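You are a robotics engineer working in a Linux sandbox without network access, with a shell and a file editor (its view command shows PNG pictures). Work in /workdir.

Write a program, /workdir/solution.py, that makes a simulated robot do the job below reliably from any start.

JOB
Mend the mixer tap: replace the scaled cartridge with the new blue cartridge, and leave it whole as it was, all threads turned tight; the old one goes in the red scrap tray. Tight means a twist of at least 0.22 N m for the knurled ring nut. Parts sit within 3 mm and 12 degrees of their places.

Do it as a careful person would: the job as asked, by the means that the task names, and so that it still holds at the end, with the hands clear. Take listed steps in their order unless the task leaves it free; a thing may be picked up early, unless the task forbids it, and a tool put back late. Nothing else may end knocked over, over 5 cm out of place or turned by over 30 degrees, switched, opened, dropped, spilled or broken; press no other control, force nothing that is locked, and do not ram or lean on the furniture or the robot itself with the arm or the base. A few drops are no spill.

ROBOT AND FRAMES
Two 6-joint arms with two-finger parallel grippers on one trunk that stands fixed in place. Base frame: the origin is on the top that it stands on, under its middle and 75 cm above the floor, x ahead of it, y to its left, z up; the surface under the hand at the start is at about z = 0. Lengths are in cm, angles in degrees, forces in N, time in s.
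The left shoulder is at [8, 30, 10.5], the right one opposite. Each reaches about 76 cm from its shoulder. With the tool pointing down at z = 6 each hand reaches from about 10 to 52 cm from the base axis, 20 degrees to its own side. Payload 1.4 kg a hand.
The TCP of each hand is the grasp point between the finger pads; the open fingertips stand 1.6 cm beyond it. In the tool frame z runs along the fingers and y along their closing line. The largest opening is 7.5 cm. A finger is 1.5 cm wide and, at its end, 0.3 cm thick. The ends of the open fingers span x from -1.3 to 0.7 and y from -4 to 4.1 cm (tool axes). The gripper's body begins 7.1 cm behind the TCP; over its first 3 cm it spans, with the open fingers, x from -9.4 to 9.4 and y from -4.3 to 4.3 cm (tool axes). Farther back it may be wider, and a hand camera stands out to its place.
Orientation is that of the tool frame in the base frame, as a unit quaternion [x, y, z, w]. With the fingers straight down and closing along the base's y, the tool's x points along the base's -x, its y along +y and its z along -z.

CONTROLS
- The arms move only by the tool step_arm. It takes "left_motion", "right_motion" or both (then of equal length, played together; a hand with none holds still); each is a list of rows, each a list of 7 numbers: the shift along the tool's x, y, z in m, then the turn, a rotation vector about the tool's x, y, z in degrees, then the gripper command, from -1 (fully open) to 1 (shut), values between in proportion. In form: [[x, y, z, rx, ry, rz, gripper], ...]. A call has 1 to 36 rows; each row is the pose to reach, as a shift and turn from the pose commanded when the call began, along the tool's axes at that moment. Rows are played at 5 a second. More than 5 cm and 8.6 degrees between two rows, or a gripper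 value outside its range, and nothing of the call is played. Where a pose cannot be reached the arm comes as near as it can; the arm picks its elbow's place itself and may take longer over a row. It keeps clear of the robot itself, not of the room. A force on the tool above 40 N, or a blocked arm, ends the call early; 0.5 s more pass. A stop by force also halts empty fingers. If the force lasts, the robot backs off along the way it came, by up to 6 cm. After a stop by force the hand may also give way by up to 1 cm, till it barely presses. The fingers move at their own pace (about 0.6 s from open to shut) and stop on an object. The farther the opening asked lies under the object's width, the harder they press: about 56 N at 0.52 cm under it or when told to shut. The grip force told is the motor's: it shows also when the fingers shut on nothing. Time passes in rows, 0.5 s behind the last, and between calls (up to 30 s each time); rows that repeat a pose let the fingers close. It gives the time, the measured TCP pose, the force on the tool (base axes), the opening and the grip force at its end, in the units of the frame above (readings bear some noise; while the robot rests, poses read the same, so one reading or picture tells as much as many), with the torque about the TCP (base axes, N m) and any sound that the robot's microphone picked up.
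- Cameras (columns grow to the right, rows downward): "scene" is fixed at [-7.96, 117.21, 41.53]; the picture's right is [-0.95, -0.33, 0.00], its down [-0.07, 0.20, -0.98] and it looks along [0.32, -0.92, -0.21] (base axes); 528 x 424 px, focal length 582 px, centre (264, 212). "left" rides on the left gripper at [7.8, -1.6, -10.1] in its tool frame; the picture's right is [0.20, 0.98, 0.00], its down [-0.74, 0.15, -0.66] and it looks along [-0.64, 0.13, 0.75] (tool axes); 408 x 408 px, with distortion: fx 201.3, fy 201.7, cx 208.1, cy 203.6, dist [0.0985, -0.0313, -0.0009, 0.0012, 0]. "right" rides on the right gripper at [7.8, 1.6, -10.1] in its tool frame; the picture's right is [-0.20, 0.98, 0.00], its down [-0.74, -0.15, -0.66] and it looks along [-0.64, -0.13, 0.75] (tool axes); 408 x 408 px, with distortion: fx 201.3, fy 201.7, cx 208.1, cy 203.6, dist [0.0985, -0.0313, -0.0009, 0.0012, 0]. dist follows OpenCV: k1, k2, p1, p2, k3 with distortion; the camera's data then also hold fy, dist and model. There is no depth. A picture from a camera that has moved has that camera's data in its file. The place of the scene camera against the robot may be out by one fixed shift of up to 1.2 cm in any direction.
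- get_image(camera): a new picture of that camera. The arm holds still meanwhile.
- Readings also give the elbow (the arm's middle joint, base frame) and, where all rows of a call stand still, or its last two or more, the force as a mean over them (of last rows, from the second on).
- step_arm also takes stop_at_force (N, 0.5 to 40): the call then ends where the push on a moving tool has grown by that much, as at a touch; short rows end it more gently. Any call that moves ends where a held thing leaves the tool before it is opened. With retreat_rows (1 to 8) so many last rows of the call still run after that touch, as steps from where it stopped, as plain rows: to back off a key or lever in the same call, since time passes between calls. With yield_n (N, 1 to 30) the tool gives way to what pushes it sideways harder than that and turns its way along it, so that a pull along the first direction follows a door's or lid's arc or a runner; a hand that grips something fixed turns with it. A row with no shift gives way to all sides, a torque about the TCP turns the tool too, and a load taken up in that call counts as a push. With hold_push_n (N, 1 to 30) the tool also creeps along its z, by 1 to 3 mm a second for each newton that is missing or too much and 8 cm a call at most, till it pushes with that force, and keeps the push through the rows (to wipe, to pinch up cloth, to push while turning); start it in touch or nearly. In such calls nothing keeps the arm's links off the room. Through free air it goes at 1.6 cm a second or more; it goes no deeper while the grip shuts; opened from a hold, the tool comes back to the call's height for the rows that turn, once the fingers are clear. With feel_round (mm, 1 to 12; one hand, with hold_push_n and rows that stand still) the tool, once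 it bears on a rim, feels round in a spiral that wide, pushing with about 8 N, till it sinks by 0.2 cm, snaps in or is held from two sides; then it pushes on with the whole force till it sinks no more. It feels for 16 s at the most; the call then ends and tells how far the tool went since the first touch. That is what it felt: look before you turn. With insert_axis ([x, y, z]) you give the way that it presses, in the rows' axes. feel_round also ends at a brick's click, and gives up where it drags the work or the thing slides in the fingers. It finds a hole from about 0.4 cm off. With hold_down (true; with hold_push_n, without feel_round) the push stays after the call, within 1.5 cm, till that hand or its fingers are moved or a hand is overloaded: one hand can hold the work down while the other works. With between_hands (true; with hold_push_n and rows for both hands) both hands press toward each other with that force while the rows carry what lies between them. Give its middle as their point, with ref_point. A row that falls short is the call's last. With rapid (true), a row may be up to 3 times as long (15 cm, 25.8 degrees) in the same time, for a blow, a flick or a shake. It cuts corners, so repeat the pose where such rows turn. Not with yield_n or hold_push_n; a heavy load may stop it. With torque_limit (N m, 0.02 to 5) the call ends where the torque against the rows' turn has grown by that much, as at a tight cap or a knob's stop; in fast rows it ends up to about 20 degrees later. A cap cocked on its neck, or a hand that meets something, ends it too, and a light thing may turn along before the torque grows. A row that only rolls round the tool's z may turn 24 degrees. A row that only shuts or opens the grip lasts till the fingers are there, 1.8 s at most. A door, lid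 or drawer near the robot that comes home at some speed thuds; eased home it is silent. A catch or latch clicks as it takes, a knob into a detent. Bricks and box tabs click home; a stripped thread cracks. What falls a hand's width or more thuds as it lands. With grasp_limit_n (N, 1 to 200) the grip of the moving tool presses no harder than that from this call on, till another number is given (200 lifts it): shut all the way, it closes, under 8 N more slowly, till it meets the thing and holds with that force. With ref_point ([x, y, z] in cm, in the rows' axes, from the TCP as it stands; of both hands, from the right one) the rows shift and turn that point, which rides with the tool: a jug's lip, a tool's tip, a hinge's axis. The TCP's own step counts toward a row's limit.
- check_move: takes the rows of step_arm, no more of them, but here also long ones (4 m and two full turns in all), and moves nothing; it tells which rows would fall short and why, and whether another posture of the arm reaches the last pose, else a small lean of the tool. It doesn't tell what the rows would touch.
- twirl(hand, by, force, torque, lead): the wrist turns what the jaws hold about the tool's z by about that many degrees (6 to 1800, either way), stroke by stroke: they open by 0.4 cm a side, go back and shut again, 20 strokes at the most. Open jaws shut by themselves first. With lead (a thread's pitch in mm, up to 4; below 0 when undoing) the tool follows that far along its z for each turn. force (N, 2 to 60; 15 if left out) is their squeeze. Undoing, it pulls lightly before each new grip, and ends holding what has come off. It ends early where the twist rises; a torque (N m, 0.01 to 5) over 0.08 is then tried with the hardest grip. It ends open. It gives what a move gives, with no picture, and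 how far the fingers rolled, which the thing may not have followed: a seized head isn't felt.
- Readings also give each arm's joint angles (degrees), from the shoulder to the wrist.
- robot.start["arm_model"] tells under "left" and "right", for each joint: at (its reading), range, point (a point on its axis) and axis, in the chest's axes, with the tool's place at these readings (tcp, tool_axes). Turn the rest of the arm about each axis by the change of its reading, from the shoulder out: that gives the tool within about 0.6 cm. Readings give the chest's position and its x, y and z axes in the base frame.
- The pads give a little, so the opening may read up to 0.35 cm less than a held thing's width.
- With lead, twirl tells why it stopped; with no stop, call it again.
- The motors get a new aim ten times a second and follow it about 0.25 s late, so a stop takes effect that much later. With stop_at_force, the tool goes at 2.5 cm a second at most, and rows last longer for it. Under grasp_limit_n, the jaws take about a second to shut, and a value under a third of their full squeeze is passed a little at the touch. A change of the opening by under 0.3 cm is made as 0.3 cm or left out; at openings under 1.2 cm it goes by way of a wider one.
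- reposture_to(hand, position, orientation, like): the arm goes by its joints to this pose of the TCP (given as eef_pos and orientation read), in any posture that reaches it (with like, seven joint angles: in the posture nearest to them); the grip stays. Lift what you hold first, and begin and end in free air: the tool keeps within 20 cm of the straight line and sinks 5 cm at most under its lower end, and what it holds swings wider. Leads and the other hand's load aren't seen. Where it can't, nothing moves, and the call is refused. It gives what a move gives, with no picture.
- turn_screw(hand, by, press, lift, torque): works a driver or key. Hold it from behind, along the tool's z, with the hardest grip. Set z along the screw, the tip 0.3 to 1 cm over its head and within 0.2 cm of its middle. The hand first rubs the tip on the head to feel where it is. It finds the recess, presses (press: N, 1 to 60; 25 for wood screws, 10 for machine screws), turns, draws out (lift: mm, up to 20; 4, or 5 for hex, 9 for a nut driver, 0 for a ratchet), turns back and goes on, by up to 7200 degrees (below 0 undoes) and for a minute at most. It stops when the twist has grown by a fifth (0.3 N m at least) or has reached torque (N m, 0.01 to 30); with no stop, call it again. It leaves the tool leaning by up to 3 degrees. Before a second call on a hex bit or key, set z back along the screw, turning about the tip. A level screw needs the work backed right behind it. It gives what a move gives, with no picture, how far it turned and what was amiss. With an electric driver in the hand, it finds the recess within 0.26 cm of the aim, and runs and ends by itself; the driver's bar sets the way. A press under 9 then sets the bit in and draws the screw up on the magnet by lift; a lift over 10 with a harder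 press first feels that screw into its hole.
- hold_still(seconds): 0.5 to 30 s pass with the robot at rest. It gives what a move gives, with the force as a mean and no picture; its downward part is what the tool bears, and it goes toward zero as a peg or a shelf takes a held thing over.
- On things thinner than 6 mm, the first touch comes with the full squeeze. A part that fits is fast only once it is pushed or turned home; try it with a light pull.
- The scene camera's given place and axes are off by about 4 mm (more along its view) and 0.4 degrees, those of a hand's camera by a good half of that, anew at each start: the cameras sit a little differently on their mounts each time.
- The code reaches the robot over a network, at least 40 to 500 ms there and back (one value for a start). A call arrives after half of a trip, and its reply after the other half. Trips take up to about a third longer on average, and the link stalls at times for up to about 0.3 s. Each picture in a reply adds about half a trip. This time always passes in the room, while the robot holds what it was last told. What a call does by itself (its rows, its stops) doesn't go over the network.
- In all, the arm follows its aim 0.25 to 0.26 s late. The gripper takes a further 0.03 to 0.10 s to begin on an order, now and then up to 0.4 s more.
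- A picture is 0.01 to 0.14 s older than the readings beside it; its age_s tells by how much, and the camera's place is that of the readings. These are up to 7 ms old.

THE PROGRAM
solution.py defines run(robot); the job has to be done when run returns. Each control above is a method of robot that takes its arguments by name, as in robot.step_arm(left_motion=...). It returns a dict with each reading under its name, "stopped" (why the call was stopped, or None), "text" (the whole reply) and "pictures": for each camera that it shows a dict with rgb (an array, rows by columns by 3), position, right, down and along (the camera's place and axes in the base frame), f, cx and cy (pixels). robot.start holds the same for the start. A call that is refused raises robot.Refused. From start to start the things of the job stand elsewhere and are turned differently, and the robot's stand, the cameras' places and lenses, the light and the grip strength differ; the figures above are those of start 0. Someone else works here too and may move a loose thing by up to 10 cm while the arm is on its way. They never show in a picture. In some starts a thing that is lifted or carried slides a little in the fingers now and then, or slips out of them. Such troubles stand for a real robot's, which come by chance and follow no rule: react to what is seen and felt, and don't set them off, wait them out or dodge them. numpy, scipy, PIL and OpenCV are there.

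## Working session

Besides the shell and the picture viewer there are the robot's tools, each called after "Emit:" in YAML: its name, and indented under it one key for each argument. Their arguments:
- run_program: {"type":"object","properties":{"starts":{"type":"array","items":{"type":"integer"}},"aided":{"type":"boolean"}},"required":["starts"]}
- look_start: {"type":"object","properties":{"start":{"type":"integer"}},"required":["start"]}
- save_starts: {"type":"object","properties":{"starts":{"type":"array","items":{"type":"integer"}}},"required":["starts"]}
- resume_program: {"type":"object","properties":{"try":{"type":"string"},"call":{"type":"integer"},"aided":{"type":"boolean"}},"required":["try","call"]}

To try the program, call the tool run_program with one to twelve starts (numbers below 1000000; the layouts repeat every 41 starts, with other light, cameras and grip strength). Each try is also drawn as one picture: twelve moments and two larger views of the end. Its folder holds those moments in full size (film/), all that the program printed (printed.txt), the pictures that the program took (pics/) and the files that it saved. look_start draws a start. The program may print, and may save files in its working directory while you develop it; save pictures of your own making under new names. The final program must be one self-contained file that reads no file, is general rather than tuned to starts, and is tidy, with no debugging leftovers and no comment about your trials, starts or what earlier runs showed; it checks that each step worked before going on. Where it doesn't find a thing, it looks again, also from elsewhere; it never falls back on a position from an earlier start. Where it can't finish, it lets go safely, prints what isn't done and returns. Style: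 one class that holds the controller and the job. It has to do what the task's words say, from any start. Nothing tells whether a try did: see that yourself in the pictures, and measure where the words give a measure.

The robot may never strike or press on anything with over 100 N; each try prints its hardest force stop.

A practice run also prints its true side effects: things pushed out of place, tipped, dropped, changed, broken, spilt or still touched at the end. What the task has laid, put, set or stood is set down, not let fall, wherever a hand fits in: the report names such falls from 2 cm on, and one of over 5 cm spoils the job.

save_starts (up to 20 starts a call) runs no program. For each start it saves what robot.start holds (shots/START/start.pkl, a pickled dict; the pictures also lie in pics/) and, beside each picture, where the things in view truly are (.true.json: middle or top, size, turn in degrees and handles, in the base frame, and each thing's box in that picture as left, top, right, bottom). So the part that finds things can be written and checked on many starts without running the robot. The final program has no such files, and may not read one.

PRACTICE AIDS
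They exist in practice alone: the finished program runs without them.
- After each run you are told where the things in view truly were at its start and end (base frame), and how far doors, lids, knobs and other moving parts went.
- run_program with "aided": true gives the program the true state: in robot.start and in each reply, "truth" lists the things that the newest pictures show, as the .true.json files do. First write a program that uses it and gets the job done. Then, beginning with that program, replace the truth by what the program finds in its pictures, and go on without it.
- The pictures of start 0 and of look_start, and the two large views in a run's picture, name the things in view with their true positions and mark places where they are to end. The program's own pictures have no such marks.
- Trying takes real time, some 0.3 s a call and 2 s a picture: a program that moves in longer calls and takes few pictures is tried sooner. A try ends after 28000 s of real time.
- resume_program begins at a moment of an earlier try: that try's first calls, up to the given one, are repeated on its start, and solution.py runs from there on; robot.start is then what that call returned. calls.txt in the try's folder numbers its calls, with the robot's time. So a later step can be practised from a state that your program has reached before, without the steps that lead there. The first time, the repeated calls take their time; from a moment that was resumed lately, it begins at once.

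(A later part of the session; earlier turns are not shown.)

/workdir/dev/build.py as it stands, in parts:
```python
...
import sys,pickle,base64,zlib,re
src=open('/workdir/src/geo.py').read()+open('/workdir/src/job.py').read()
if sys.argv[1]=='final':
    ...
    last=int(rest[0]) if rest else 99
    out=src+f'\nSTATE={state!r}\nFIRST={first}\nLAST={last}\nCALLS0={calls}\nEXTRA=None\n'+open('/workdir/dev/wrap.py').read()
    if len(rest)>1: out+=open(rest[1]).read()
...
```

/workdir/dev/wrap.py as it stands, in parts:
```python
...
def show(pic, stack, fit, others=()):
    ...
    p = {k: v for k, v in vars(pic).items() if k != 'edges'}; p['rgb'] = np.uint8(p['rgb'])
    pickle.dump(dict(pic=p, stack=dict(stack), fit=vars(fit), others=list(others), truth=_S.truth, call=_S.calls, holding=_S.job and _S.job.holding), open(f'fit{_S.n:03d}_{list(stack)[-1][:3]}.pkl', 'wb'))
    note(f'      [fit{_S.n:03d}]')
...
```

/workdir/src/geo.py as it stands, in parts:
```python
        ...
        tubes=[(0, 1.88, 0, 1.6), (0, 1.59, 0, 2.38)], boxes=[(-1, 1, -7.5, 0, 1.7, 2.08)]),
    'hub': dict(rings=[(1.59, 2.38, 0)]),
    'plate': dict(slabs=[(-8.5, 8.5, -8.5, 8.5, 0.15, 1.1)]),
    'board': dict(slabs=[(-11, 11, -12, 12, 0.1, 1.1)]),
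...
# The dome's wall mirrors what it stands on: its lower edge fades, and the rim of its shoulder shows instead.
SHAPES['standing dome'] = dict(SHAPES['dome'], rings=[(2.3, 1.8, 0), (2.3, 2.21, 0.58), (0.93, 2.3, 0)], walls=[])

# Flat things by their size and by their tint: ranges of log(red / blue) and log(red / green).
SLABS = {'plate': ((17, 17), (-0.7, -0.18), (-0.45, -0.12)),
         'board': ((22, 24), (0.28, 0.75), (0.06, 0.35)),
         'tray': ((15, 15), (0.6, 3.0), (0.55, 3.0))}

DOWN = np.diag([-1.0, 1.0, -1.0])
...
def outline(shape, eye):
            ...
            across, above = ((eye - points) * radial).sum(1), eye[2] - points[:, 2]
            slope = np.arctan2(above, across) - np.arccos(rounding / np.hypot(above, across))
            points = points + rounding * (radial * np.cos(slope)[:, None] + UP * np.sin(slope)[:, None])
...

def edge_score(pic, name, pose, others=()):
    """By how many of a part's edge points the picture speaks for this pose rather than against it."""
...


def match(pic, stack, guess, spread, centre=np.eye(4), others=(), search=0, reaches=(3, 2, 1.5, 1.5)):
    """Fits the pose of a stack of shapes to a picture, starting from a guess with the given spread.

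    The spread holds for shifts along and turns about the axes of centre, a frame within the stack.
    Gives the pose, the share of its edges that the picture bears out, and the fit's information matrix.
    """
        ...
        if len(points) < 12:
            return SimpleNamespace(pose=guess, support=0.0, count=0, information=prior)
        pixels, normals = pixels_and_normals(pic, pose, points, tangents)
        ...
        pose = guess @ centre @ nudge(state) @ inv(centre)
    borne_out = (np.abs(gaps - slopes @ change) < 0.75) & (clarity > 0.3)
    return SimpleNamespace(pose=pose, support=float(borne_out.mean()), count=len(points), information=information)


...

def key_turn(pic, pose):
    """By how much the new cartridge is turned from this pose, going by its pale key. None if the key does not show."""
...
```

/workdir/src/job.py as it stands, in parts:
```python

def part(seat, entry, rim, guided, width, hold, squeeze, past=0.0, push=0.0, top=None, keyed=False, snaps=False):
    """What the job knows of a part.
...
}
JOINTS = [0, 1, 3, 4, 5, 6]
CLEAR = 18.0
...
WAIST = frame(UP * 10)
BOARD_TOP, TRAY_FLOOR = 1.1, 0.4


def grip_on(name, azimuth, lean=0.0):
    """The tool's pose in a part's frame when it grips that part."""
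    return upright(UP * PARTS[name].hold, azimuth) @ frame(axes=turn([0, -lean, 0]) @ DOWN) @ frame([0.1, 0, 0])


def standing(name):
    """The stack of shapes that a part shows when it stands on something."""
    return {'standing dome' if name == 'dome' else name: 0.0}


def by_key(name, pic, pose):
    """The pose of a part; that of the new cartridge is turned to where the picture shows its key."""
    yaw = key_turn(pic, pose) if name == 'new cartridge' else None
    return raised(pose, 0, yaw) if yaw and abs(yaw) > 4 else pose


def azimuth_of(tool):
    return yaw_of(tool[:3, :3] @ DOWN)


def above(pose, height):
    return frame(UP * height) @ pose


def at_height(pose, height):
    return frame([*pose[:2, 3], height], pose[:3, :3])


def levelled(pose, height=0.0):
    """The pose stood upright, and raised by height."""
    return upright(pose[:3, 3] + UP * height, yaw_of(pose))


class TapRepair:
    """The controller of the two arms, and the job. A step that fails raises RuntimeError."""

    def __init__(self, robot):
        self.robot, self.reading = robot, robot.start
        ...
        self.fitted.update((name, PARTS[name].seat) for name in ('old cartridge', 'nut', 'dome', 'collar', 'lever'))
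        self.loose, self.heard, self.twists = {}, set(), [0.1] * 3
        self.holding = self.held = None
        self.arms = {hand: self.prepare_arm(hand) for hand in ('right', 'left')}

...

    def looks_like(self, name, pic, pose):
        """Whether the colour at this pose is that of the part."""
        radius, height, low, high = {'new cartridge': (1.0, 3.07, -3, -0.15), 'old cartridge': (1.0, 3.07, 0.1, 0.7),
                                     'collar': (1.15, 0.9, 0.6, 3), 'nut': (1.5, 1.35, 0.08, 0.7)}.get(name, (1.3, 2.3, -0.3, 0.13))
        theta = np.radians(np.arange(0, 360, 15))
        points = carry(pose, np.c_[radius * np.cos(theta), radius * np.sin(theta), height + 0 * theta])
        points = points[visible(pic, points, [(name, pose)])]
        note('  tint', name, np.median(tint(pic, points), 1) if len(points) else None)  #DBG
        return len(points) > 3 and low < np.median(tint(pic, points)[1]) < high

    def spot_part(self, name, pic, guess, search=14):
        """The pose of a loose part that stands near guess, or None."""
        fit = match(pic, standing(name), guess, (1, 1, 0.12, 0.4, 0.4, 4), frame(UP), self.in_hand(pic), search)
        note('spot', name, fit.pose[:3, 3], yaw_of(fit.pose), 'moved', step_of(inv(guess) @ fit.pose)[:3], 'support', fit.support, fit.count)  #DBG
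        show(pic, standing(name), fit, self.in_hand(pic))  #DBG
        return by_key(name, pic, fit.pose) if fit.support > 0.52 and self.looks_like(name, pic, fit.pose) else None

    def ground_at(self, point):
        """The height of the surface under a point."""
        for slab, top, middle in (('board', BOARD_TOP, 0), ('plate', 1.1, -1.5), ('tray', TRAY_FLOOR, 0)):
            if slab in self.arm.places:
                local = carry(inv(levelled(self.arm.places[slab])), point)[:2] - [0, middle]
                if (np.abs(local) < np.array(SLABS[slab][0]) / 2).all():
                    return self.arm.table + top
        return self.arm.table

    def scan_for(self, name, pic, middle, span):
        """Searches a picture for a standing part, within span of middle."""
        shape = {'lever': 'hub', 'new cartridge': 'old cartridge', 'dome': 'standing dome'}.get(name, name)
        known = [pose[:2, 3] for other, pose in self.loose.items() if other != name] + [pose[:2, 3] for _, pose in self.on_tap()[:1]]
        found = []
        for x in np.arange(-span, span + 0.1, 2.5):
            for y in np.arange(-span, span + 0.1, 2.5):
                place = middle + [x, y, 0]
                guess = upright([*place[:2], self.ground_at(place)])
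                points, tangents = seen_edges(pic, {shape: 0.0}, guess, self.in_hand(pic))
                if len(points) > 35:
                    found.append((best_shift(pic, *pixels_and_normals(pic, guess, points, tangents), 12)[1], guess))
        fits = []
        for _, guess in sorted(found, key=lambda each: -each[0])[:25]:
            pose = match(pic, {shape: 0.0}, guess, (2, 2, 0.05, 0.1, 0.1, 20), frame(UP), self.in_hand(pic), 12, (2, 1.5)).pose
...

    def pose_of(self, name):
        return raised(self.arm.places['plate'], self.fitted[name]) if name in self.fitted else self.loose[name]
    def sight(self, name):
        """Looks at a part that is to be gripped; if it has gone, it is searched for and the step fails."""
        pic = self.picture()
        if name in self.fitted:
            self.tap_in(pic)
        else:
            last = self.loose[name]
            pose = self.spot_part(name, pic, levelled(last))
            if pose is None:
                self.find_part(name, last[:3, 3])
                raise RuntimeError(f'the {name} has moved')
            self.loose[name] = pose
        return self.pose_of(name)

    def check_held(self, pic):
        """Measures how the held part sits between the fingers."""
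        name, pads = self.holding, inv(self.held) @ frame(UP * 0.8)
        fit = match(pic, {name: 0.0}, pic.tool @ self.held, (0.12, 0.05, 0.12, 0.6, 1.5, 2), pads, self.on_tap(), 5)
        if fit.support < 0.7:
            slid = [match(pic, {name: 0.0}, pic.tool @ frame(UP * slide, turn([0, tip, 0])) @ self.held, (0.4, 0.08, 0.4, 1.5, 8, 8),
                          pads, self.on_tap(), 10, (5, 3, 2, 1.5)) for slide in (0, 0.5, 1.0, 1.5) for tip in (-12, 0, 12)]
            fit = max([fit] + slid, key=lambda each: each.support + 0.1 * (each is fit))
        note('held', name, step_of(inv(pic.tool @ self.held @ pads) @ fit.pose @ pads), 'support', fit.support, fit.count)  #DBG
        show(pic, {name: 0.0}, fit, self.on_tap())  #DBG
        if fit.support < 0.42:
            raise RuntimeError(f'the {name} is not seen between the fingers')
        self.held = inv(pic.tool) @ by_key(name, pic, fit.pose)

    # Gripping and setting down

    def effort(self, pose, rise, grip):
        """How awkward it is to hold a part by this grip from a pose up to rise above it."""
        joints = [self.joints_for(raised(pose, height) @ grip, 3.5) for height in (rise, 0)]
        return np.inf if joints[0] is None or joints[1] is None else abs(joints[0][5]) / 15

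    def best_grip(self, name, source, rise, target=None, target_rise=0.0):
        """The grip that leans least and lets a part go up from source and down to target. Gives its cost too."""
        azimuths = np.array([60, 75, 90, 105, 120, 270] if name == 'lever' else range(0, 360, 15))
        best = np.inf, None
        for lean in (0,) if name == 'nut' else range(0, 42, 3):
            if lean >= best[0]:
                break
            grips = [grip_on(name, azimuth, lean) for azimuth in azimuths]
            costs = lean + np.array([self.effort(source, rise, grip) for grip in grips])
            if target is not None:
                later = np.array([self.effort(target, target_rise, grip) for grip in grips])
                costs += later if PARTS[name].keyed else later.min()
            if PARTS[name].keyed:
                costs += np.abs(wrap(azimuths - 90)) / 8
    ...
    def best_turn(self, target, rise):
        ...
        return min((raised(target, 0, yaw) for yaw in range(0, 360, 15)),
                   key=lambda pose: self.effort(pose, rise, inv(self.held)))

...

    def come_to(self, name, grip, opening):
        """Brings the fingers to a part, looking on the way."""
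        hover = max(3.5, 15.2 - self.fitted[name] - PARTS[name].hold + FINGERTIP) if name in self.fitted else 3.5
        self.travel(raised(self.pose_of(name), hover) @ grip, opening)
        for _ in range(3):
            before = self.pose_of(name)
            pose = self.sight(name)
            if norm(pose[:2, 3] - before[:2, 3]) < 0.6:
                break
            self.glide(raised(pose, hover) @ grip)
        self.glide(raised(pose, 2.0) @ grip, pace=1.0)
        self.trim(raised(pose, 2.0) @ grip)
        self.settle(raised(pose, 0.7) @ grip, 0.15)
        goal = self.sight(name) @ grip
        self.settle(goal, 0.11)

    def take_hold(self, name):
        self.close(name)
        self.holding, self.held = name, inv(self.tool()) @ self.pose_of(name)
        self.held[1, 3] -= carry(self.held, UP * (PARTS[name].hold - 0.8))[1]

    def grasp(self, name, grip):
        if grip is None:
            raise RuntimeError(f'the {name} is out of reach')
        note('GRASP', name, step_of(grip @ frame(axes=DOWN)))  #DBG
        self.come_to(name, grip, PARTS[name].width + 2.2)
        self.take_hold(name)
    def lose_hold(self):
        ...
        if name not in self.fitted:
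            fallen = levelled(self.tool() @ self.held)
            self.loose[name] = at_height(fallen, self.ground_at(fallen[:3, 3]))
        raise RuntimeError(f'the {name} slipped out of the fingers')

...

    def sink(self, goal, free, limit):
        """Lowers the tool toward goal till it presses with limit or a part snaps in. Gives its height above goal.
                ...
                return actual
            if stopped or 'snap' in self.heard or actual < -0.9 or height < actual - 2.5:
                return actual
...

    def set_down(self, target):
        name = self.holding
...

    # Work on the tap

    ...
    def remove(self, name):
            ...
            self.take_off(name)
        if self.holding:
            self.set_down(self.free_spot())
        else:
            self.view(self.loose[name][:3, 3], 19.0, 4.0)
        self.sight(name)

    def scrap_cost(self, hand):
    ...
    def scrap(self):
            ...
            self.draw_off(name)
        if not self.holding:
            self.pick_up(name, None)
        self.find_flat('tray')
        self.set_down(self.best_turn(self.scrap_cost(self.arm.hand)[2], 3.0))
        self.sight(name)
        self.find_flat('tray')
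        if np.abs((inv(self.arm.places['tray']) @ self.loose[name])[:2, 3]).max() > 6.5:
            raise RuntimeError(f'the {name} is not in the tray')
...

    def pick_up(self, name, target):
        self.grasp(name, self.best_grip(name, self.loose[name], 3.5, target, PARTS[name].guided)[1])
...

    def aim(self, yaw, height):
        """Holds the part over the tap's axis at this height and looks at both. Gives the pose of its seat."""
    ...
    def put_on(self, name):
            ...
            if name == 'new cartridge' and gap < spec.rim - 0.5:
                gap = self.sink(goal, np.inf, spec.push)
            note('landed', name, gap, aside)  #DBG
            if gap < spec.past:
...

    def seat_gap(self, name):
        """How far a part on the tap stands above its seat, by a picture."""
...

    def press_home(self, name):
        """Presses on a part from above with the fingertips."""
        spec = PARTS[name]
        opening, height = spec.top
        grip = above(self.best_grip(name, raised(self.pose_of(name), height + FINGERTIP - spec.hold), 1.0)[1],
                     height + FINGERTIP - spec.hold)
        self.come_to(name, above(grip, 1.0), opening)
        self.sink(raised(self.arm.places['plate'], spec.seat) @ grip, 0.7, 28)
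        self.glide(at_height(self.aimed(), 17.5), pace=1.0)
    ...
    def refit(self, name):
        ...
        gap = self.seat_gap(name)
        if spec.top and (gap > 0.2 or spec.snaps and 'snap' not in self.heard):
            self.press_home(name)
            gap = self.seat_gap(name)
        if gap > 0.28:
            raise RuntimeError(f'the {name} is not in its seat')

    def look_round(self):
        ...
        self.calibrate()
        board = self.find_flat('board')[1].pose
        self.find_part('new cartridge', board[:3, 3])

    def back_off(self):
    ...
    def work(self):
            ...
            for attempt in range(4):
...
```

View /tmp/a.png

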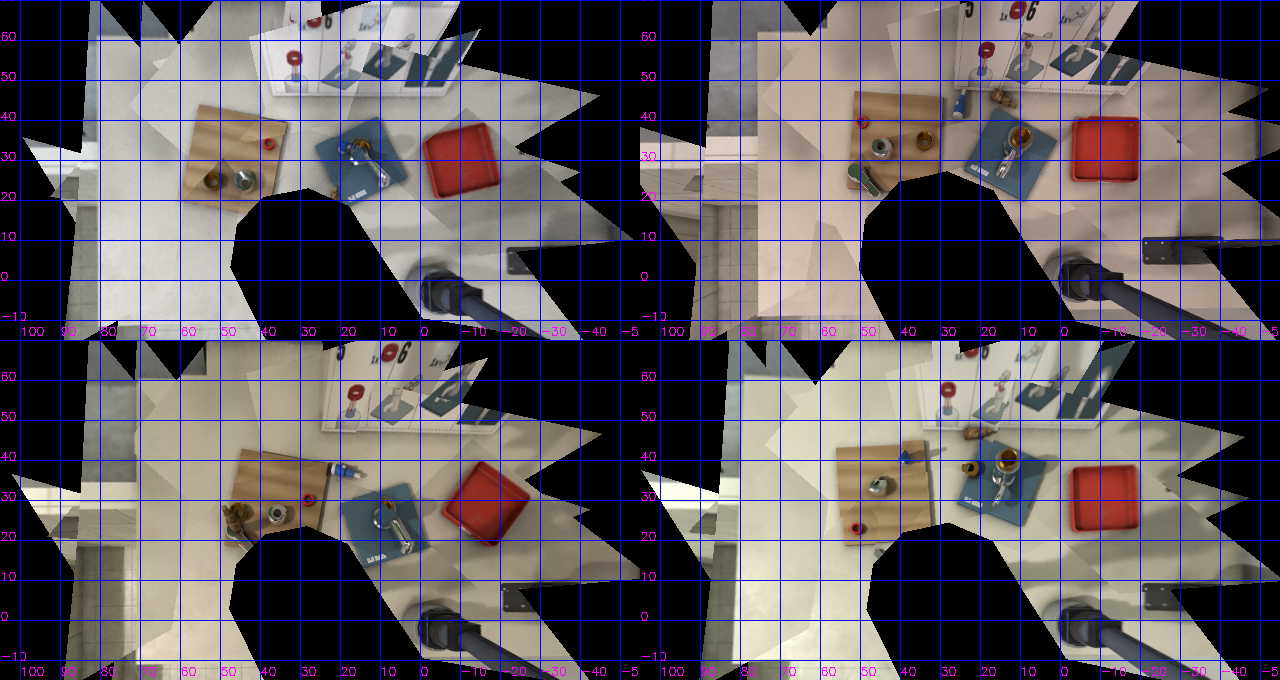

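```bash
cd /workdir && python3 - <<'EOF'
g=open('src/geo.py').read()
def rep(s,a,b):
    assert s.count(a)==1,(s.count(a),a)
    return s.replace(a,b)
g=rep(g,"""    'hub': dict(rings=[(1.59, 2.38, 0)]),
""","")
g=rep(g,"""(0.93, 2.3, 0)], walls=[])
""","""(0.93, 2.3, 0)], walls=[])
SHAPES['inverted dome'] = dict(rings=[(2.3, 0, 0), (2.1, 0, 0), (0.96, 2.2, 0)], tubes=[(2.13, 2.28, 0, 1.6)])
SHAPES['inverted nut'] = dict(SHAPES['nut'], rings=SHAPES['nut']['rings'] + [(1.68, 0, 0), (0.95, 1.1, 0)])
SHAPES['inverted lever'] = dict(SHAPES['lever'], rings=[(1.9, 0, 0)], lines=square(0.45, 0) + [
    ((*a[:2], 1.65), (*b[:2], 1.65)) for a, b in SHAPES['lever']['lines']])
SHAPES['lying new cartridge'] = CARTRIDGE
""")
g=rep(g,"np.arccos(rounding / np.hypot(above, across))","np.arccos(np.minimum(rounding / np.hypot(above, across), 1))")
g=rep(g,"""def key_turn(pic, pose):""",'''def odd_spots(pic, height, others):
    """Places at this height where the picture differs from its wider surroundings, the clearest first."""
    tone = np.uint8(np.sqrt(cv2.GaussianBlur(pic.rgb, (0, 0), 1.0) + 8) * 15)
    oddness = cv2.GaussianBlur(np.linalg.norm(np.float32(tone) - cv2.medianBlur(tone, 45), axis=2), (0, 0), 3.0)
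    grid = np.stack(np.meshgrid(np.arange(-6.0, 48), np.arange(-44.0, 76), [height]), -1).reshape(-1, 3)
    grid = grid[np.linalg.norm(grid - pic.pose[:3, 3], axis=1) < 46]
    grid = grid[visible(pic, grid, others=others)]
    values, spots = sample(oddness, project(pic, grid)) if len(grid) else np.zeros(0), []
    for index in np.argsort(-values)[:(values > 20).sum()]:
        if all(norm(grid[index] - spot) > 3.2 for spot in spots):
            spots.append(grid[index])
    return spots


def key_turn(pic, pose):''')
open('src/geo.py','w').write(g)

j=open('src/job.py').read()
j=rep(j,j[j.index('def part(seat'):j.index('JOINTS = ')],'''def part(radius, height, seat, entry, rim, guided, width, hold, squeeze, past=0.0, push=0.0, press=None, keyed=False, snaps=False):
    """What the job knows of a part.

    seat: its height on the tap; entry: the height it must clear; rim: how far above its seat the close fit begins;
    guided: how far above its seat it must stay upright;
    width, hold, squeeze: its width at the grip, the grip's height on it and the grip's force in N;
    past: how near its seat it is once past every rim; push: the force in N that it is put on with;
    press: the opening of the fingers for pressing it home from above.
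    """
    return SimpleNamespace(**locals())


PARTS = {
    'old cartridge': part(1.25, 6.82, 6.7, 9.7, 3.0, 3.3, 1.6, 5.15, 200),
    'new cartridge': part(1.25, 6.82, 6.7, 9.7, 3.0, 3.8, 1.6, 5.15, 200, 0.2, 12, 0.0, keyed=True),
    'nut': part(2.0, 1.38, 8.77, 13.55, 2.3, 2.3, 3.9, 1.85, 200, 0.85, 7),
    'dome': part(2.3, 2.25, 8.55, 13.55, 1.65, 2.0, 4.5, 1.85, 35, 0.7, 15, 2.4, snaps=True),
    'collar': part(1.33, 0.9, 10.78, 13.55, 1.3, 1.5, 2.55, 1.88, 15, 0.3, 7, 2.0),
    'lever': part(1.9, 2.38, 12.0, 13.55, 1.55, 2.3, 3.7, 1.85, 200, 0.6, 20, 1.0, keyed=True, snaps=True),
}
''')
j=rep(j,j[j.index('BOARD_TOP, TRAY'):j.index('def by_key')],'''BOARD_TOP, TRAY_FLOOR = 1.1, 0.4
LEAN = 42.0


def pinch(height, azimuth, lean=0.0):
    """The tool's pose with the middle of its pads at about this height over the origin."""
    return upright(UP * (height + abs(lean) / 200), azimuth) @ frame(axes=turn([0, -lean, 0]) @ DOWN) @ frame([0.1, 0, -1])


def grip_on(name, azimuth, lean=0.0):
    """The tool's pose in a part's frame when it grips that part."""
    return pinch(PARTS[name].hold - 1, azimuth, lean)


def attitude(pose):
    return ('standing', 'lying', 'inverted')[round(tilt_of(pose) / 90)]


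def shape_of(name, pose):
    """The stack of shapes that a part shows when it rests on something in this pose."""
    special = f'{attitude(pose)} {name}'
    return {special if special in SHAPES else name: 0.0}


def rests_of(name):
    """The poses in which a part can rest on level ground, over the place where it is gripped."""
    spec = PARTS[name]
    rests = [np.eye(4)] + [frame([-side * (spec.hold - 0.8), 0, spec.radius], turn([0, 90 * side, 0]) @ turn(UP * 7 * side))
                           for side in ((1, -1) if name == 'lever' else (1,))]
    return rests + [frame(UP * spec.height, turn([0, 180, 0]))] * (f'inverted {name}' in SHAPES)


def footing(name, pose):
    """The frame on the ground under the place where a part is gripped, and the part's rest in that frame.

    For a fallen part, the frame's x is the direction that has to be turned upward.
    """
    spec, tilt, across = PARTS[name], tilt_of(pose), np.cross(UP, pose[:3, 2])
    gripped = carry(pose, UP * (spec.hold - 0.8))
    pose = frame(gripped, turn(across / (norm(across) + 1e-9) * (90 * round(tilt / 90) - tilt))) @ frame(-gripped) @ pose
    ground = {'standing': levelled(pose), 'lying': upright(gripped - UP * spec.radius, bearing_of(pose[:3, 2])),
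              'inverted': upright(carry(pose, UP * spec.height), bearing_of(-pose[:3, 1]))}[attitude(pose)]
    return ground, inv(ground) @ pose


''')
j=rep(j,"""        self.loose, self.heard, self.twists = {}, set(), [0.1] * 3
        self.holding = self.held = None
""","""        self.loose, self.astray, self.heard, self.twists = {}, set(), set(), [0.1] * 3
        self.holding = self.held = self.first_held = self.held_rest = None
""")
j=rep(j,j[j.index('    def looks_like'):j.index('    def pose_of')],'''    def looks_like(self, name, pic, pose):
        """Whether the colour at this pose is that of the part."""
        radius, height, low, high = {'new cartridge': (0.9, 2.7, -3, -0.15), 'old cartridge': (0.9, 2.7, 0.1, 0.7),
                                     'collar': (1.12, 0.8, 0.6, 3), 'nut': (1.5, 1.3, 0.1, 0.7)}.get(name, (1.3, 2.2, -0.3, 0.13))
        theta = np.radians(np.arange(0, 360, 15))
        points = carry(pose, np.c_[radius * np.cos(theta), radius * np.sin(theta), height + 0 * theta])
        points = points[visible(pic, points)]
        note('  tint', name, np.median(tint(pic, points), 1) if len(points) else None)  #DBG
        return len(points) > 3 and low < np.median(tint(pic, points)[1]) < high

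    def spot_part(self, name, pic):
        """The pose of a loose part that is still about where it was, or None."""
        ground, rest = footing(name, self.loose[name])
        guess, spread = ground @ rest, (1, 1, 0.12, 0.4, 0.4, 4)
        if name in self.astray:
            guess, spread = self.loose[name], (1, 1, 0.25, 1.5, 1.5, 4)
        fit = match(pic, shape_of(name, guess), guess, spread, inv(rest) @ frame(UP), self.on_tap(), 14)
        note('spot', name, fit.pose[:3, 3], yaw_of(fit.pose), 'tilt', tilt_of(fit.pose), 'moved', fit.pose[:3, 3] - guess[:3, 3], 'support', fit.support, fit.count)  #DBG
        show(pic, shape_of(name, guess), fit, self.on_tap())  #DBG
        return by_key(name, pic, fit.pose) if fit.support > 0.5 and self.looks_like(name, pic, fit.pose) else None

    def beyond(self, slab, points):
        """How far points lie outside the outline of the board, the plate or the tray."""
        if slab not in self.arm.places:
            return np.full(np.shape(points)[:-1], np.inf)
        local = carry(inv(levelled(self.arm.places[slab])), points)[..., :2] + [0, 1.5 * (slab == 'plate')]
        return (np.abs(local) - np.array(SLABS[slab][0]) / 2).max(-1)

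    def ground_at(self, points):
        """The height of the surface under points."""
        on_slab = np.minimum(self.beyond('board', points), self.beyond('plate', points)) < 0
        return self.arm.table + BOARD_TOP * on_slab + TRAY_FLOOR * (self.beyond('tray', points) < 0)

    def fits_near(self, name, pic, place, reach):
        """For each way that a part can rest, its best fit with its middle within reach of a place."""
        middle, others = [0, -2.8 * (name == 'lever'), PARTS[name].height / 2], self.on_tap()
        place = np.r_[place[:2], self.ground_at(place)]
        search, fits = int(1.2 * reach * pic.focal[0] / norm(pic.pose[:3, 3] - place)), []
        for rest in rests_of(name):
            stack, centre = shape_of(name.replace('new', 'old'), rest), inv(rest) @ frame(carry(rest, middle))
            found = []
            for yaw in range(0, 360, 8) if name == 'lever' or attitude(rest) == 'lying' else (0,):
                guess = upright(place, yaw) @ frame(carry(rest, middle) * [-1, -1, 0]) @ rest
                points, tangents = seen_edges(pic, stack, guess, others)
                found.append((best_shift(pic, *pixels_and_normals(pic, guess, points, tangents), search)[1]
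                              if len(points) > 30 else -1, guess))
            refined = []
            for _, guess in sorted(found, key=lambda each: -each[0])[:2]:
                pose = match(pic, stack, guess, (3, 3, 0.1, 0.5, 0.5, 5), centre, others, search).pose
                refined.append(match(pic, stack, pose, (1, 1, 0.3, 2, 2, 5), centre, others, 2))
            fits.append(max(refined, key=lambda each: each.score))
            fits[-1].middle = carry(fits[-1].pose, middle)
        return fits

    def examine(self, name, place):
        """Looks at a place closely from three sides. Gives the pose of the part that is there, or None."""
        height = 17.0 if norm((place - self.arm.places['plate'][:3, 3])[:2]) < 18 else 12.5
        views = []
        for azimuth in (0, 70, -70):
            pic = self.view(place, height, 3.0, azimuth)
            fits = self.fits_near(name, pic, place, 2.0)
            best = max(fits, key=lambda each: each.score)
            note('examine', name, best.middle, [f't{tilt_of(each.pose):.0f} s{each.support:.2f} e{each.score:.0f}' for each in fits])  #DBG
            show(pic, shape_of(name, best.pose), best, self.on_tap())  #DBG
            if best.support > 0.52 and best.score > 14 and self.looks_like(name, pic, best.pose):
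                views.append((pic, fits))
                place = best.middle
            elif azimuth and not views:
                break
        if len(views) < 2:
            return None
        rest = np.argmax(np.sum([[fit.score for fit in fits] for _, fits in views], 0) + 12 * np.eye(len(fits))[0] * (name == 'collar'))
        views = sorted(((pic, fits[rest]) for pic, fits in views), key=lambda each: -each[1].score)
        if name == 'new cartridge' and rest == 0:
            views = [(pic, fit) for pic, fit in views if key_turn(pic, fit.pose) is not None] or views
        return by_key(name, views[0][0], views[0][1].pose)

    def find_part(self, name):
        """Searches for a loose part: where it was, then all over the table, then on the tap."""
        arm, last = self.arm, self.loose[name][:3, 3]
        inward = -np.sign(arm.base[1])
        spots = [carry(upright(arm.base, inward * bearing), [reach, 0, 0]) for reach, bearings in (
            (14, (60, 0, -60)), (25, (70, 40, 5, -30, -65, -100)), (39, (60, 35, 5, -25, -55))) for bearing in bearings]
        tried = [pose[:3, 3] for other, pose in self.loose.items() if other != name and other not in self.astray]
        for spot in [last] + sorted((spot for spot in spots if spot[1] > -30), key=lambda each: norm(each - last)):
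            pic = self.view(spot, 19.0 if norm(spot - arm.base) > 18 else 12.5, 3.0)
            fits = [max(self.fits_near(name, pic, place, 3.5 if name == 'lever' else 2.5), key=lambda each: each.score)
                    for place in odd_spots(pic, arm.table + 1.8, self.on_tap())[:24]]
            note('search', name, spot, len(fits), [(each.middle, round(each.score), round(each.support, 2)) for each in sorted(fits, key=lambda each: -each.score)[:3]])  #DBG
            show(pic, {}, None, self.on_tap())  #DBG
            for fit in sorted(fits, key=lambda each: -each.score)[:4]:
                if (fit.score > 12 and fit.support > 0.5 and fit.middle[0] < 48 and self.looks_like(name, pic, fit.pose)
                        and all(norm((fit.middle - place)[:2]) > 2 for place in tried)):
                    tried.append(fit.middle)
                    pose = self.examine(name, fit.middle)
                    if pose is not None:
                        self.loose[name] = pose
                        parked = tilt_of(pose) < 6 and self.beyond('board', pose[:3, 3]) < -PARTS[name].radius
                        (self.astray.discard if parked else self.astray.add)(name)
                        return
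        self.view(arm.places['plate'][:3, 3], 18.0, 0.0)
        gap, support = self.height_on_tap(name, np.arange(0, PARTS[name].guided + 0.5, 0.3))
        if support < 0.6:
            raise RuntimeError(f'the {name} was not found')
        self.fitted[name] = PARTS[name].seat + gap
        self.astray.discard(name)
        del self.loose[name]
        raise RuntimeError(f'the {name} has fallen onto the tap')

''')
j=rep(j,'''            last = self.loose[name]
            pose = self.spot_part(name, pic, levelled(last))
            if pose is None:
                self.find_part(name, last[:3, 3])
                raise RuntimeError(f'the {name} has moved')
            self.loose[name] = pose
''','''            pose = self.spot_part(name, pic)
            if pose is None or norm(step_of(inv(self.loose[name]) @ pose)[3:]) > 25:
                self.find_part(name)
                raise RuntimeError(f'the {name} has moved')
            self.loose[name] = pose
''')
j=rep(j,j[j.index('    def check_held'):j.index('    # Gripping and')],'''    def check_held(self, pic):
        """Measures how the held part sits between the fingers."""
        name, pads = self.holding, inv(self.held) @ frame(UP * 0.8)
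        stack = {name: 0.0} if attitude(self.held_rest) == 'standing' else shape_of(name, self.held_rest)
        fit = match(pic, stack, pic.tool @ self.held, (0.12, 0.05, 0.12, 0.6, 1.5, 2), pads, self.on_tap(), 5)
        if fit.support < 0.7:
            slid = [match(pic, stack, pic.tool @ frame(UP * slide, turn([0, tip, 0])) @ self.held, (0.4, 0.08, 0.4, 1.5, 8, 8),
                          pads, self.on_tap(), 10, (5, 3, 2, 1.5)) for slide in (0, 0.5, 1.0, 1.5) for tip in (-12, 0, 12)]
            fit = max([fit] + slid, key=lambda each: each.support + 0.12 * (each is fit))
        note('held', name, step_of(inv(pic.tool @ self.held @ pads) @ fit.pose @ pads), 'support', fit.support, fit.count)  #DBG
        show(pic, stack, fit, self.on_tap())  #DBG
        if fit.support > 0.42:
            self.held = inv(pic.tool) @ by_key(name, pic, fit.pose)
        return fit.support > 0.42

    def has_slid(self):
        """Whether the held part has moved so far in the fingers that it needs a new grip."""
        gripped = UP * (PARTS[self.holding].hold - 0.8)
        return (norm(carry(self.held, gripped) - carry(self.first_held, gripped)) > 0.6
                or tilt_of(inv(self.first_held) @ self.held) > (6 if self.holding == 'nut' else 10))

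    def clutter(self, name):
        """Points within the things on the table, but for this part."""
        table = self.arm.table
        grid = np.stack(np.meshgrid(np.arange(-8, 58, 0.6), np.arange(-45, 72, 0.6), np.arange(0.9, 15) + table), -1).reshape(-1, 3)
        x, y, z = (grid - UP * table).T
        solid = (self.ground_at(grid) > grid[:, 2]) | (np.abs(self.beyond('tray', grid) + 0.3) < 0.45) & (z < 2.2)
        solid |= (np.abs(x - LEAFLET - 0.73 * z) < 0.4) & (np.abs(y - self.arm.places['plate'][1, 3]) < 30)
        solid |= (np.hypot(x, y) < 7) | (np.hypot(x - 6, np.abs(y) - 30) < 4)
        for other, pose in self.on_tap() + [each for each in self.loose.items() if each[0] != name]:
            solid |= inside(SHAPES[other], carry(inv(pose), grid), 0.15)
        return grid[solid]

''')
j=rep(j,"LEAN = 42.0\n","LEAN = 42.0\nLEAFLET = 46.5\n")
j=rep(j,'''def azimuth_of(tool):''','''def crowding(points, tool, opening):
    """A cost for how many of the points lie in or close to the hand."""
    local = carry(inv(tool), points[np.abs(points[:, :2] - tool[:2, 3]).max(1) < 18])
    camera = (local[:, 2] < -6.5) & (local[:, 0] > 0) & (local[:, 0] < 11) & (np.abs(local[:, 1]) < 4.5)
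    return 25 * np.sqrt((in_gripper(local, opening, 0.3) | camera).sum()) + 2 * np.sqrt(in_gripper(local, opening, 1.0).sum())


def azimuth_of(tool):''')
j=rep(j,'''    yaw = key_turn(pic, pose) if name == 'new cartridge' else None''','''    yaw = key_turn(pic, pose) if name == 'new cartridge' and attitude(pose) == 'standing' else None''')
j=rep(j,'''        best = np.inf, None
        for lean in (0,) if''','''        best, clutter = (np.inf, None), self.clutter(name) if name in self.loose else np.zeros((0, 3))
        clutter = clutter[clutter[:, 2] > source[2, 3] + 0.4]
        for lean in (0,) if''')
j=rep(j,'''            costs = lean + np.array([self.effort(source, rise, grip) for grip in grips])
''','''            costs = lean + np.array([self.effort(source, rise, grip) + crowding(clutter, source @ grip, PARTS[name].width + 2.2)
                                     for grip in grips])
''')
j=rep(j,'''                   key=lambda pose: self.effort(pose, rise, inv(self.held)))''','''                   key=lambda pose: self.effort(pose, rise, self.held_rest @ inv(self.held)))''')
j=rep(j,j[j.index('    def come_to'):j.index('    def grasp')],'''    def come_to(self, name, grip, opening):
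        """Brings the fingers to a part, looking on the way."""
        hover = max(3.5, 15.2 - self.fitted[name] - PARTS[name].hold + FINGERTIP) if name in self.fitted else 3.5
        self.travel(above(self.pose_of(name) @ grip, hover), opening)
        for _ in range(3):
            before = self.pose_of(name)
            pose = self.sight(name)
            if norm(pose[:2, 3] - before[:2, 3]) < 0.6:
                break
            self.glide(above(pose @ grip, hover))
        self.glide(above(pose @ grip, 2.0), pace=1.0)
        self.trim(above(pose @ grip, 2.0))
        self.settle(above(pose @ grip, 0.7), 0.15)
        goal = self.sight(name) @ grip
        if name in self.astray:
            goal = frame(goal[:3, 3], self.aimed()[:3, :3])
            goal = above(goal, max(self.sink(above(goal, 0.1), 0.5, TOUCH, 0.0), 0))
        self.settle(goal, 0.11)

    def take_hold(self, name):
        self.close(name)
        self.holding, self.held = name, inv(self.tool()) @ self.pose_of(name)
        self.held[1, 3] -= carry(self.held, UP * (PARTS[name].hold - 0.8))[1]
        self.first_held, self.held_rest = self.held, footing(name, self.pose_of(name))[1]

''')
j=rep(j,'''            fallen = levelled(self.tool() @ self.held)
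            self.loose[name] = at_height(fallen, self.ground_at(fallen[:3, 3]))
''','''            self.loose[name] = at_height(levelled(self.tool()), self.arm.table)
            self.astray.add(name)
''')
j=rep(j,'''    def sink(self, goal, free, limit):''','''    def sink(self, goal, free, limit, lowest=-0.9):''')
j=rep(j,"or actual < -0.9 or height","or actual < lowest or height")
j=rep(j,j[j.index('    def set_down'):j.index('    # Work on the tap')],'''    def touch_down(self, target):
        """Lowers the held part from just above a pose till the ground bears it."""
        goal = target @ inv(self.held)
        self.settle(above(goal, 1.5), 0.2)
        if not -0.9 < self.sink(goal, 0.5, TOUCH) < 0.7:
            raise RuntimeError(f'the {self.holding} does not come to rest where it should')
        self.unload()
        self.loose[self.holding] = self.tool() @ self.held

    def set_down(self, ground):
        """Sets the held part down on a frame on the ground, the way up that it was gripped."""
        self.travel(above(ground @ self.held_rest @ inv(self.held), 2.6))
        self.check_held(self.picture())
        self.touch_down(ground @ self.held_rest)
        if attitude(self.held_rest) == 'standing':
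            self.astray.discard(self.holding)
        self.let_go()

    def pick_up(self, name, grip):
        self.grasp(name, grip)
        del self.loose[name]
        self.glide(above(self.aimed(), 2.0), pace=0.5)
        self.check_held(self.picture())

    def free_spot(self):
        """A pose on the board for the held part, away from the other parts and from the tap."""
        name, arm = self.holding, self.arm
        pic = self.view(arm.places['board'][:3, 3], 20.0, 3.0)
        if not self.track('board', pic):
            pic = self.find_flat('board')[0]
        board = at_height(levelled(arm.places['board']), arm.table + BOARD_TOP)
        taken = [(arm.places['plate'][:2, 3], 15.0), (carry(arm.places['plate'], [0, -9, 0])[:2], 10.0), (arm.base[:2], 18.0)]
        for other, pose in self.loose.items():
            if other != name:
                taken.append((pose[:2, 3], 10.0 if 'cartridge' in other else 7.0))
                taken += [(carry(pose, [0, -6, 0])[:2], 6.0)] * (other == 'lever')
        for spot in odd_spots(pic, board[2, 3] + 1, self.in_hand(pic)):
            if self.beyond('board', spot) < -1.8 and all(norm(spot[:2] - point) > 4 for point, _ in taken):
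                note('unknown thing at', spot)  #DBG
                taken.append((spot[:2], 7.0))
        best = -np.inf, None
        for x in np.arange(-7.5, 7.6, 1):
            for y in np.arange(-8.5, 8.6, 1):
                place = carry(board, [x, y, 0])
                pose = upright(place, bearing_of(place - arm.base) - azimuth_of(inv(self.held)))
                ends = [place, carry(pose, [0, -6, 0])] if name == 'lever' else [place]
                room = min(norm(end[:2] - point) - (gap if k == 0 else gap - 5) for k, end in enumerate(ends) for point, gap in taken)
                score = min(room, 0.5) * 10 - abs(norm((place - arm.base)[:2]) - 27) / 6 + norm([x, y]) / 4
                if score > best[0] and self.effort(pose, 2.6, inv(self.held)) < np.inf:
                    best = score, pose
        note('spot for', name, best[0], best[1][:3, 3])  #DBG
        if best[1] is None:
            raise RuntimeError(f'there is no place for the {name}')
        return best[1]

    # Fallen parts

    def clearest(self, name, options, opening):
        """Of several (cost, ground frame, tool poses in it), the one that best keeps clear of the things on the table."""
        clutter, best = self.clutter(name), (np.inf, None, None)
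        for cost, ground, tools in sorted(options, key=lambda each: each[0]):
            for tool in tools:
                if cost < best[0]:
                    cost += crowding(clutter[clutter[:, 2] > ground[2, 3] + 0.4], ground @ tool, opening)
                if cost < best[0]:
                    cost += self.effort(ground, 3.5, tool)
            if cost < best[0]:
                best = cost, ground, tools
        if best[1] is None:
            raise RuntimeError(f'the {name} is out of reach')
        note('clearest', best[0], best[1][:3, 3], yaw_of(best[1]), step_of(best[2][0] @ frame(axes=DOWN)))  #DBG
        return best[1:]

    def gather(self, name):
        """Picks a part up from wherever it has fallen, as it lies."""
        pose = self.loose[name]
        ground, rest = footing(name, pose)
        height = PARTS[name].hold - 1 if attitude(rest) == 'standing' else 0.95
        azimuths = (0, 180) if attitude(rest) == 'lying' else range(0, 360, 15)
        if name == 'lever':
            handle = bearing_of(-rest[:3, 1])
            azimuths = [handle + side + aside for side in (0, 180) for aside in (-30, -15, 0, 15, 30)]
        options = [(abs(lean), ground, [pinch(height, azimuth, lean)]) for azimuth in azimuths for lean in range(-36, 37, 6)]
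        self.pick_up(name, inv(pose) @ ground @ self.clearest(name, options, PARTS[name].width + 2.2)[1][0])

    def free_lane(self):
        """A frame on level ground for the held part, with room for the hand to lean either way along its x."""
        arm, options = self.arm, []
        around = np.array([[x, y, 0] for x in (-4.5, 4.5) for y in (-4.5, 4.5)])
        others = [pose[:2, 3] for pose in (arm.places['plate'], *self.loose.values())]
        for reach in (24, 28, 32):
            for bearing in range(-20, 100, 6):
                place = carry(upright(arm.base, bearing), [reach, 0, 0])
                if np.ptp(self.ground_at(place + around)) == 0 and place[1] < arm.places['board'][1, 3] + 24:
                    cost = 5 * max(0, 13 - min(norm(place[:2] - other) for other in others)) + 4 * (self.beyond('board', place) > 0)
                    options += [(cost + abs(reach - 28) / 2, upright(place + UP * self.ground_at(place), bearing + side + aside),
                                 [pinch(0.9, 0, -LEAN), pinch(1.4, 0, 90 - LEAN), self.held_rest @ inv(self.held)])
                                for side in (90, -90) for aside in (0, -25, 25)]
        return self.clearest(self.holding, options, PARTS[self.holding].width + 2.2)[0]

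    def turn_up(self, name):
        """Lays the held part in a free lane, grips it with the hand leaning one way and sets it down leaning the other.

        That stands a cartridge up. A ring is then on its edge, and is drawn over onto its underside in a light grip.
        """
        spec = PARTS[name]
        self.set_down(self.free_lane())
        pose = self.sight(name)
        ground, rest = footing(name, pose)
        low, high = (spec.radius, spec.hold - 0.8) if 'cartridge' in name else (min(spec.height - 0.55, 1.3), spec.radius)
        self.grasp(name, inv(pose) @ ground @ pinch(max(low - 0.2, 0.85), 0, -LEAN))
        target = ground @ frame(UP * high, turn([0, -90, 0])) @ frame(-UP * low) @ rest
        self.glide(above(self.aimed(), high + 2), pace=0.5)
        self.glide(above(target @ inv(self.held), 2.6))
        self.touch_down(target)
        if 'cartridge' not in name:
            start, arm_of_rim = self.aimed(), np.array([spec.height - low, 0, high])
            self.stay(3, grasp_limit_n=3)
            shifts = [turn([0, -angle, 0]) @ arm_of_rim - arm_of_rim - UP * 0.3 for angle in range(0, 61, 10)]
            self.play([self.leaned(frame(ground[:3, :3] @ shift) @ start) for shift in shifts], pace=0.2)
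        self.let_go()

    def push_over(self, name):
        """Tips a ring that stands on its edge onto its underside with the shut fingers."""
        spec, ground = PARTS[name], footing(name, self.loose[name])[0]
        ends = spec.height - spec.hold + 2.3, 0.6 - spec.hold - 0.6 * spec.radius
        options = [(abs(lean) + min(azimuth % 180, -azimuth % 180) / 10, ground,
                    [frame([x, 0, 0]) @ pinch(1.6 * spec.radius + 0.4, azimuth, lean) for x in ends])
                   for azimuth in range(0, 360, 30) for lean in range(0, 31, 10)]
        start, end = (ground @ tool for tool in self.clearest(name, options, 0.0)[1])
        self.travel(above(start, 2.5), opening=0.0)
        self.settle(start, 0.15)
        self.glide(end, pace=0.25)
        self.glide(above(end, 3.5), pace=1.0)

    def put_by(self, name):
        """Stands a part that is off the tap on the board, whichever way it has fallen."""
        for _ in range(6):
            if not self.holding:
                self.find_part(name)
                if name not in self.astray:
                    return
                if attitude(self.loose[name]) == 'lying' and 'cartridge' not in name:
                    self.push_over(name)
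                    continue
                self.gather(name)
            if attitude(self.held_rest) == 'standing':
                self.set_down(self.free_spot())
                self.sight(name)
                return
            self.turn_up(name)
        raise RuntimeError(f'the {name} cannot be stood up')

''')
j=rep(j,'''        if self.holding:
            self.set_down(self.free_spot())
        else:
            self.view(self.loose[name][:3, 3], 19.0, 4.0)
        self.sight(name)
''','''        self.put_by(name)
''')
j=rep(j,'''        if not self.holding:
            self.pick_up(name, None)
''','''        if not self.holding:
            self.find_part(name)
            self.gather(name)
''')
j=rep(j,j[j.index('    def pick_up(self, name, target)'):j.index('    def aim(')],'')
j=rep(j,'''            pic = self.picture()
            self.check_held(pic)
            tap = self.tap_in(pic)
            error''','''            pic = self.picture()
            if not self.check_held(pic) or self.has_slid():
                raise RuntimeError(f'the {self.holding} does not sit right in the fingers')
            tap = self.tap_in(pic)
            error''')
j=rep(j,"gap = self.sink(goal, np.inf, spec.push)\n            note","gap = self.sink(goal, np.inf, spec.push + count)\n            note")
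j=rep(j,j[j.index('    def seat_gap'):j.index('    def press_home')],'''    def height_on_tap(self, name, gaps):
        """How far a part on the tap stands above its seat by a picture, tried from these gaps, and how well it fits."""
        pic = self.picture()
        seat = raised(self.tap_in(pic), PARTS[name].seat)
        below = [each for each in self.on_tap() if each[0] != name]
        fit = max((match(pic, shape_of(name, seat), raised(seat, gap), (0.06, 0.06, 0.3, 1.5, 1.5, 5), frame(UP), below)
                   for gap in gaps), key=lambda each: each.support)
        note('seat gap', name, step_of(inv(seat) @ fit.pose), fit.support)  #DBG
        show(pic, shape_of(name, seat), fit, below)  #DBG
        return (inv(seat) @ fit.pose)[2, 3], fit.support

    def seat_gap(self, name):
        gap, support = self.height_on_tap(name, (0.0, 0.3, 0.6, 1.0, 1.5))
        if support < 0.45:
            raise RuntimeError(f'the {name} is not seen on the tap')
        return gap

''')
j=rep(j,'''        opening, height = spec.top
        grip = above(self.best_grip(name, raised(self.pose_of(name), height + FINGERTIP - spec.hold), 1.0)[1],
                     height + FINGERTIP - spec.hold)
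        self.come_to(name, above(grip, 1.0), opening)
''','''        lift = spec.height + FINGERTIP - spec.hold
        grip = above(self.best_grip(name, raised(self.pose_of(name), lift), 1.0)[1], lift)
        self.come_to(name, above(grip, 1.0), spec.press)
''')
j=rep(j,'''        if not self.holding:
            self.pick_up(name, raised(self.arm.places['plate'], spec.seat))
''','''        if self.holding or name in self.astray:
            self.put_by(name)
        self.pick_up(name, self.best_grip(name, self.loose[name], 3.5, raised(self.arm.places['plate'], spec.seat), spec.guided)[1])
''')
j=rep(j,"if spec.top and (gap","if spec.press is not None and (gap")
j=rep(j,'''        if gap > 0.28:
''','''        if gap > 0.28:
            self.fitted[name] += gap
''')
j=rep(j,'''        board = self.find_flat('board')[1].pose
        self.find_part('new cartridge', board[:3, 3])
''','''        self.loose['new cartridge'] = self.find_flat('board')[1].pose
        self.find_part('new cartridge')
''')
j=rep(j,"for attempt in range(4):","for attempt in range(6):")
open('src/job.py','w').write(j)

g=open('src/geo.py').read()
g=rep(g,g[g.index('def edge_score'):g.index('def match(')],'')
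g=rep(g,"support=0.0, count=0, information=prior)","support=0.0, score=0.0, count=0, information=prior)")
g=rep(g,'''    borne_out = (np.abs(gaps - slopes @ change) < 0.75) & (clarity > 0.3)
    return SimpleNamespace(pose=pose, support=float(borne_out.mean()), count=len(points), information=information)''','''    gaps = gaps - slopes @ change
    return SimpleNamespace(pose=pose, support=float(np.mean((np.abs(gaps) < 0.75) & (clarity > 0.3))),
                           count=len(points),  #DBG
                           score=float(np.sum(clarity * np.exp(-0.5 * gaps ** 2) - 0.4)), information=information)''')
g=rep(g,"support=0.0, score=0.0, count=0, information=prior)","support=0.0, score=0.0,\n                                   count=0,  #DBG\n                                   information=prior)")
g=rep(g,"Gives the pose, the share of its edges that the picture bears out, and the fit's information matrix.","Gives the pose, the share of its edges that the picture bears out, by how many edge points the picture\n    speaks for it rather than against it, and the fit's information matrix.")
open('src/geo.py','w').write(g)
w=open('dev/wrap.py').read()
w=rep(w,"fit=vars(fit),","fit=fit and vars(fit),")
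w=rep(w,"{list(stack)[-1][:3]}","{(list(stack) or [\"sea\"])[-1].split()[-1 if \"ca\" not in (list(stack) or [\"\"])[-1] else -2][:3]}")
open('dev/wrap.py','w').write(w)
EOF
grep -n "standing(" src/job.py; python3 dev/build.py dev; python3 -m pyflakes solution.py 2>/dev/null | head
```

```text
(no output)
```

```bash
cd /workdir && cat > dev/ed.py <<'EOF'
def rep(s,a,b):
    assert s.count(a)==1,(s.count(a),a)
    return s.replace(a,b)
def cut(s,a,b,new):
    i=s.index(a); k=s.index(b,i); return s[:i]+new+s[k:]
EOF
python3 - <<'EOF'
import sys; sys.path.insert(0,'dev')
from ed import *
j=open('src/job.py').read()
j=rep(j,'''        if attitude(self.held_rest) == 'standing':
            self.astray.discard(self.holding)
        self.let_go()
''','''        self.astray.discard(self.holding)
        self.let_go()
''')
j=rep(j,'''        if name in self.astray:
            goal = frame(goal[:3, 3], self.aimed()[:3, :3])
''','''        if name in self.astray or attitude(pose) != 'standing':
''')
j=rep(j,"        if self.holding or name in self.astray:\n","        if self.holding or name in self.astray or attitude(self.loose[name]) != 'standing':\n")
j=cut(j,"        best = -np.inf, None\n        for x in np.arange(-7.5","    # Fallen parts",'''        options, grip = [], inv(self.held)
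        for x in np.arange(-7.5, 7.6, 1):
            for y in np.arange(-8.5, 8.6, 1):
                place = carry(board, [x, y, 0])
                for aside in (0, 45, -45, 90, -90):
                    pose = upright(place, bearing_of(place - arm.base) + aside - azimuth_of(grip))
                    ends = [place, carry(pose, [0, -6, 0])] if name == 'lever' else [place]
                    room = min(norm(end[:2] - point) - gap + 5 * k for k, end in enumerate(ends) for point, gap in taken)
                    cost = abs(norm((place - arm.base)[:2]) - 27) / 6 - norm([x, y]) / 4 - min(room, 0.5) * 10 + abs(aside) / 5
                    options.append((cost, pose, [grip]))
        return self.clearest(name, options, PARTS[name].width + 1.4)[0]

''')
j=cut(j,"    def turn_up(self, name):","    def push_over",'''    def turn_up(self, name):
        """Grips a fallen part with the hand leaning one way, and sets it down with the hand leaning the other.

        That stands a cartridge up. A ring is then on its edge, and is drawn over onto its underside in a light grip.
        """
        spec, pose = PARTS[name], self.sight(name)
        ground, rest = footing(name, pose)
        low, high = (spec.radius, spec.hold - 0.8) if 'cartridge' in name else (min(spec.height - 0.55, 1.3), spec.radius)
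        if hasattr(self, 'ground'): ground = vars(self).pop('ground'); ground[:3, 3] = pose[:3, 3]; rest = inv(ground) @ pose  #DBG
        self.grasp(name, inv(pose) @ ground @ pinch(max(low - 0.2, 0.85), 0, -LEAN))
        self.astray.add(name)
        target = ground @ frame(UP * high, turn([0, -90, 0])) @ frame(-UP * low) @ rest
        self.glide(above(self.aimed(), high + 2), pace=0.5)
        self.glide(above(target @ inv(self.held), 2.6))
        self.picture()  #DBG
        self.touch_down(target)
        self.picture()  #DBG
        if 'cartridge' not in name:
            start, spoke = self.aimed(), np.array([spec.height - low, 0, high])
            self.stay(3, grasp_limit_n=3)
            shifts = [turn([0, -angle, 0]) @ spoke - spoke - UP * 0.3 for angle in range(0, 61, 10)]
            self.play([self.leaned(frame(ground[:3, :3] @ shift) @ start) for shift in shifts], pace=0.2)
            self.picture()  #DBG
        self.let_go()

''')
j=rep(j,'''                return
            self.turn_up(name)
''','''                return
            self.set_down(self.free_lane())
            self.turn_up(name)
''')
j=rep(j,'''        if np.abs((inv(self.arm.places['tray']) @ self.loose[name])[:2, 3]).max() > 6.5:''','''        if self.beyond('tray', carry(self.loose[name], UP * 3.4)) > -1.5:''')
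open('src/job.py','w').write(j)
EOF
cat > dev/x3.py <<'EOF'

def EXTRA(job):
    self = job
    if not FIRST: job.look_round()
    for name in ('lever', 'collar', 'dome', 'nut'):
        if name not in job.fitted: continue
        checkpoint(job, {'lever': 1, 'collar': 2, 'dome': 3, 'nut': 4}[name], job.remove, [name])
        job.take_off(name)
        if name != 'collar':
            if name == 'lever': job.held_rest = upright([0, 0, 0], 90)
            lane = job.free_lane()
            job.set_down(lane)
            job.ground = lane.copy()
            job.turn_up(name)
            note('===== flipped', name)
        for k in range(3):
            try:
                if k: job.back_off()
                job.put_by(name); break
            except RuntimeError as e: note('TROUBLE', e, traceback.format_exc()[-300:])
EOF
python3 dev/build.py dev 99 dev/x3.py
```

```text
(no output)
```

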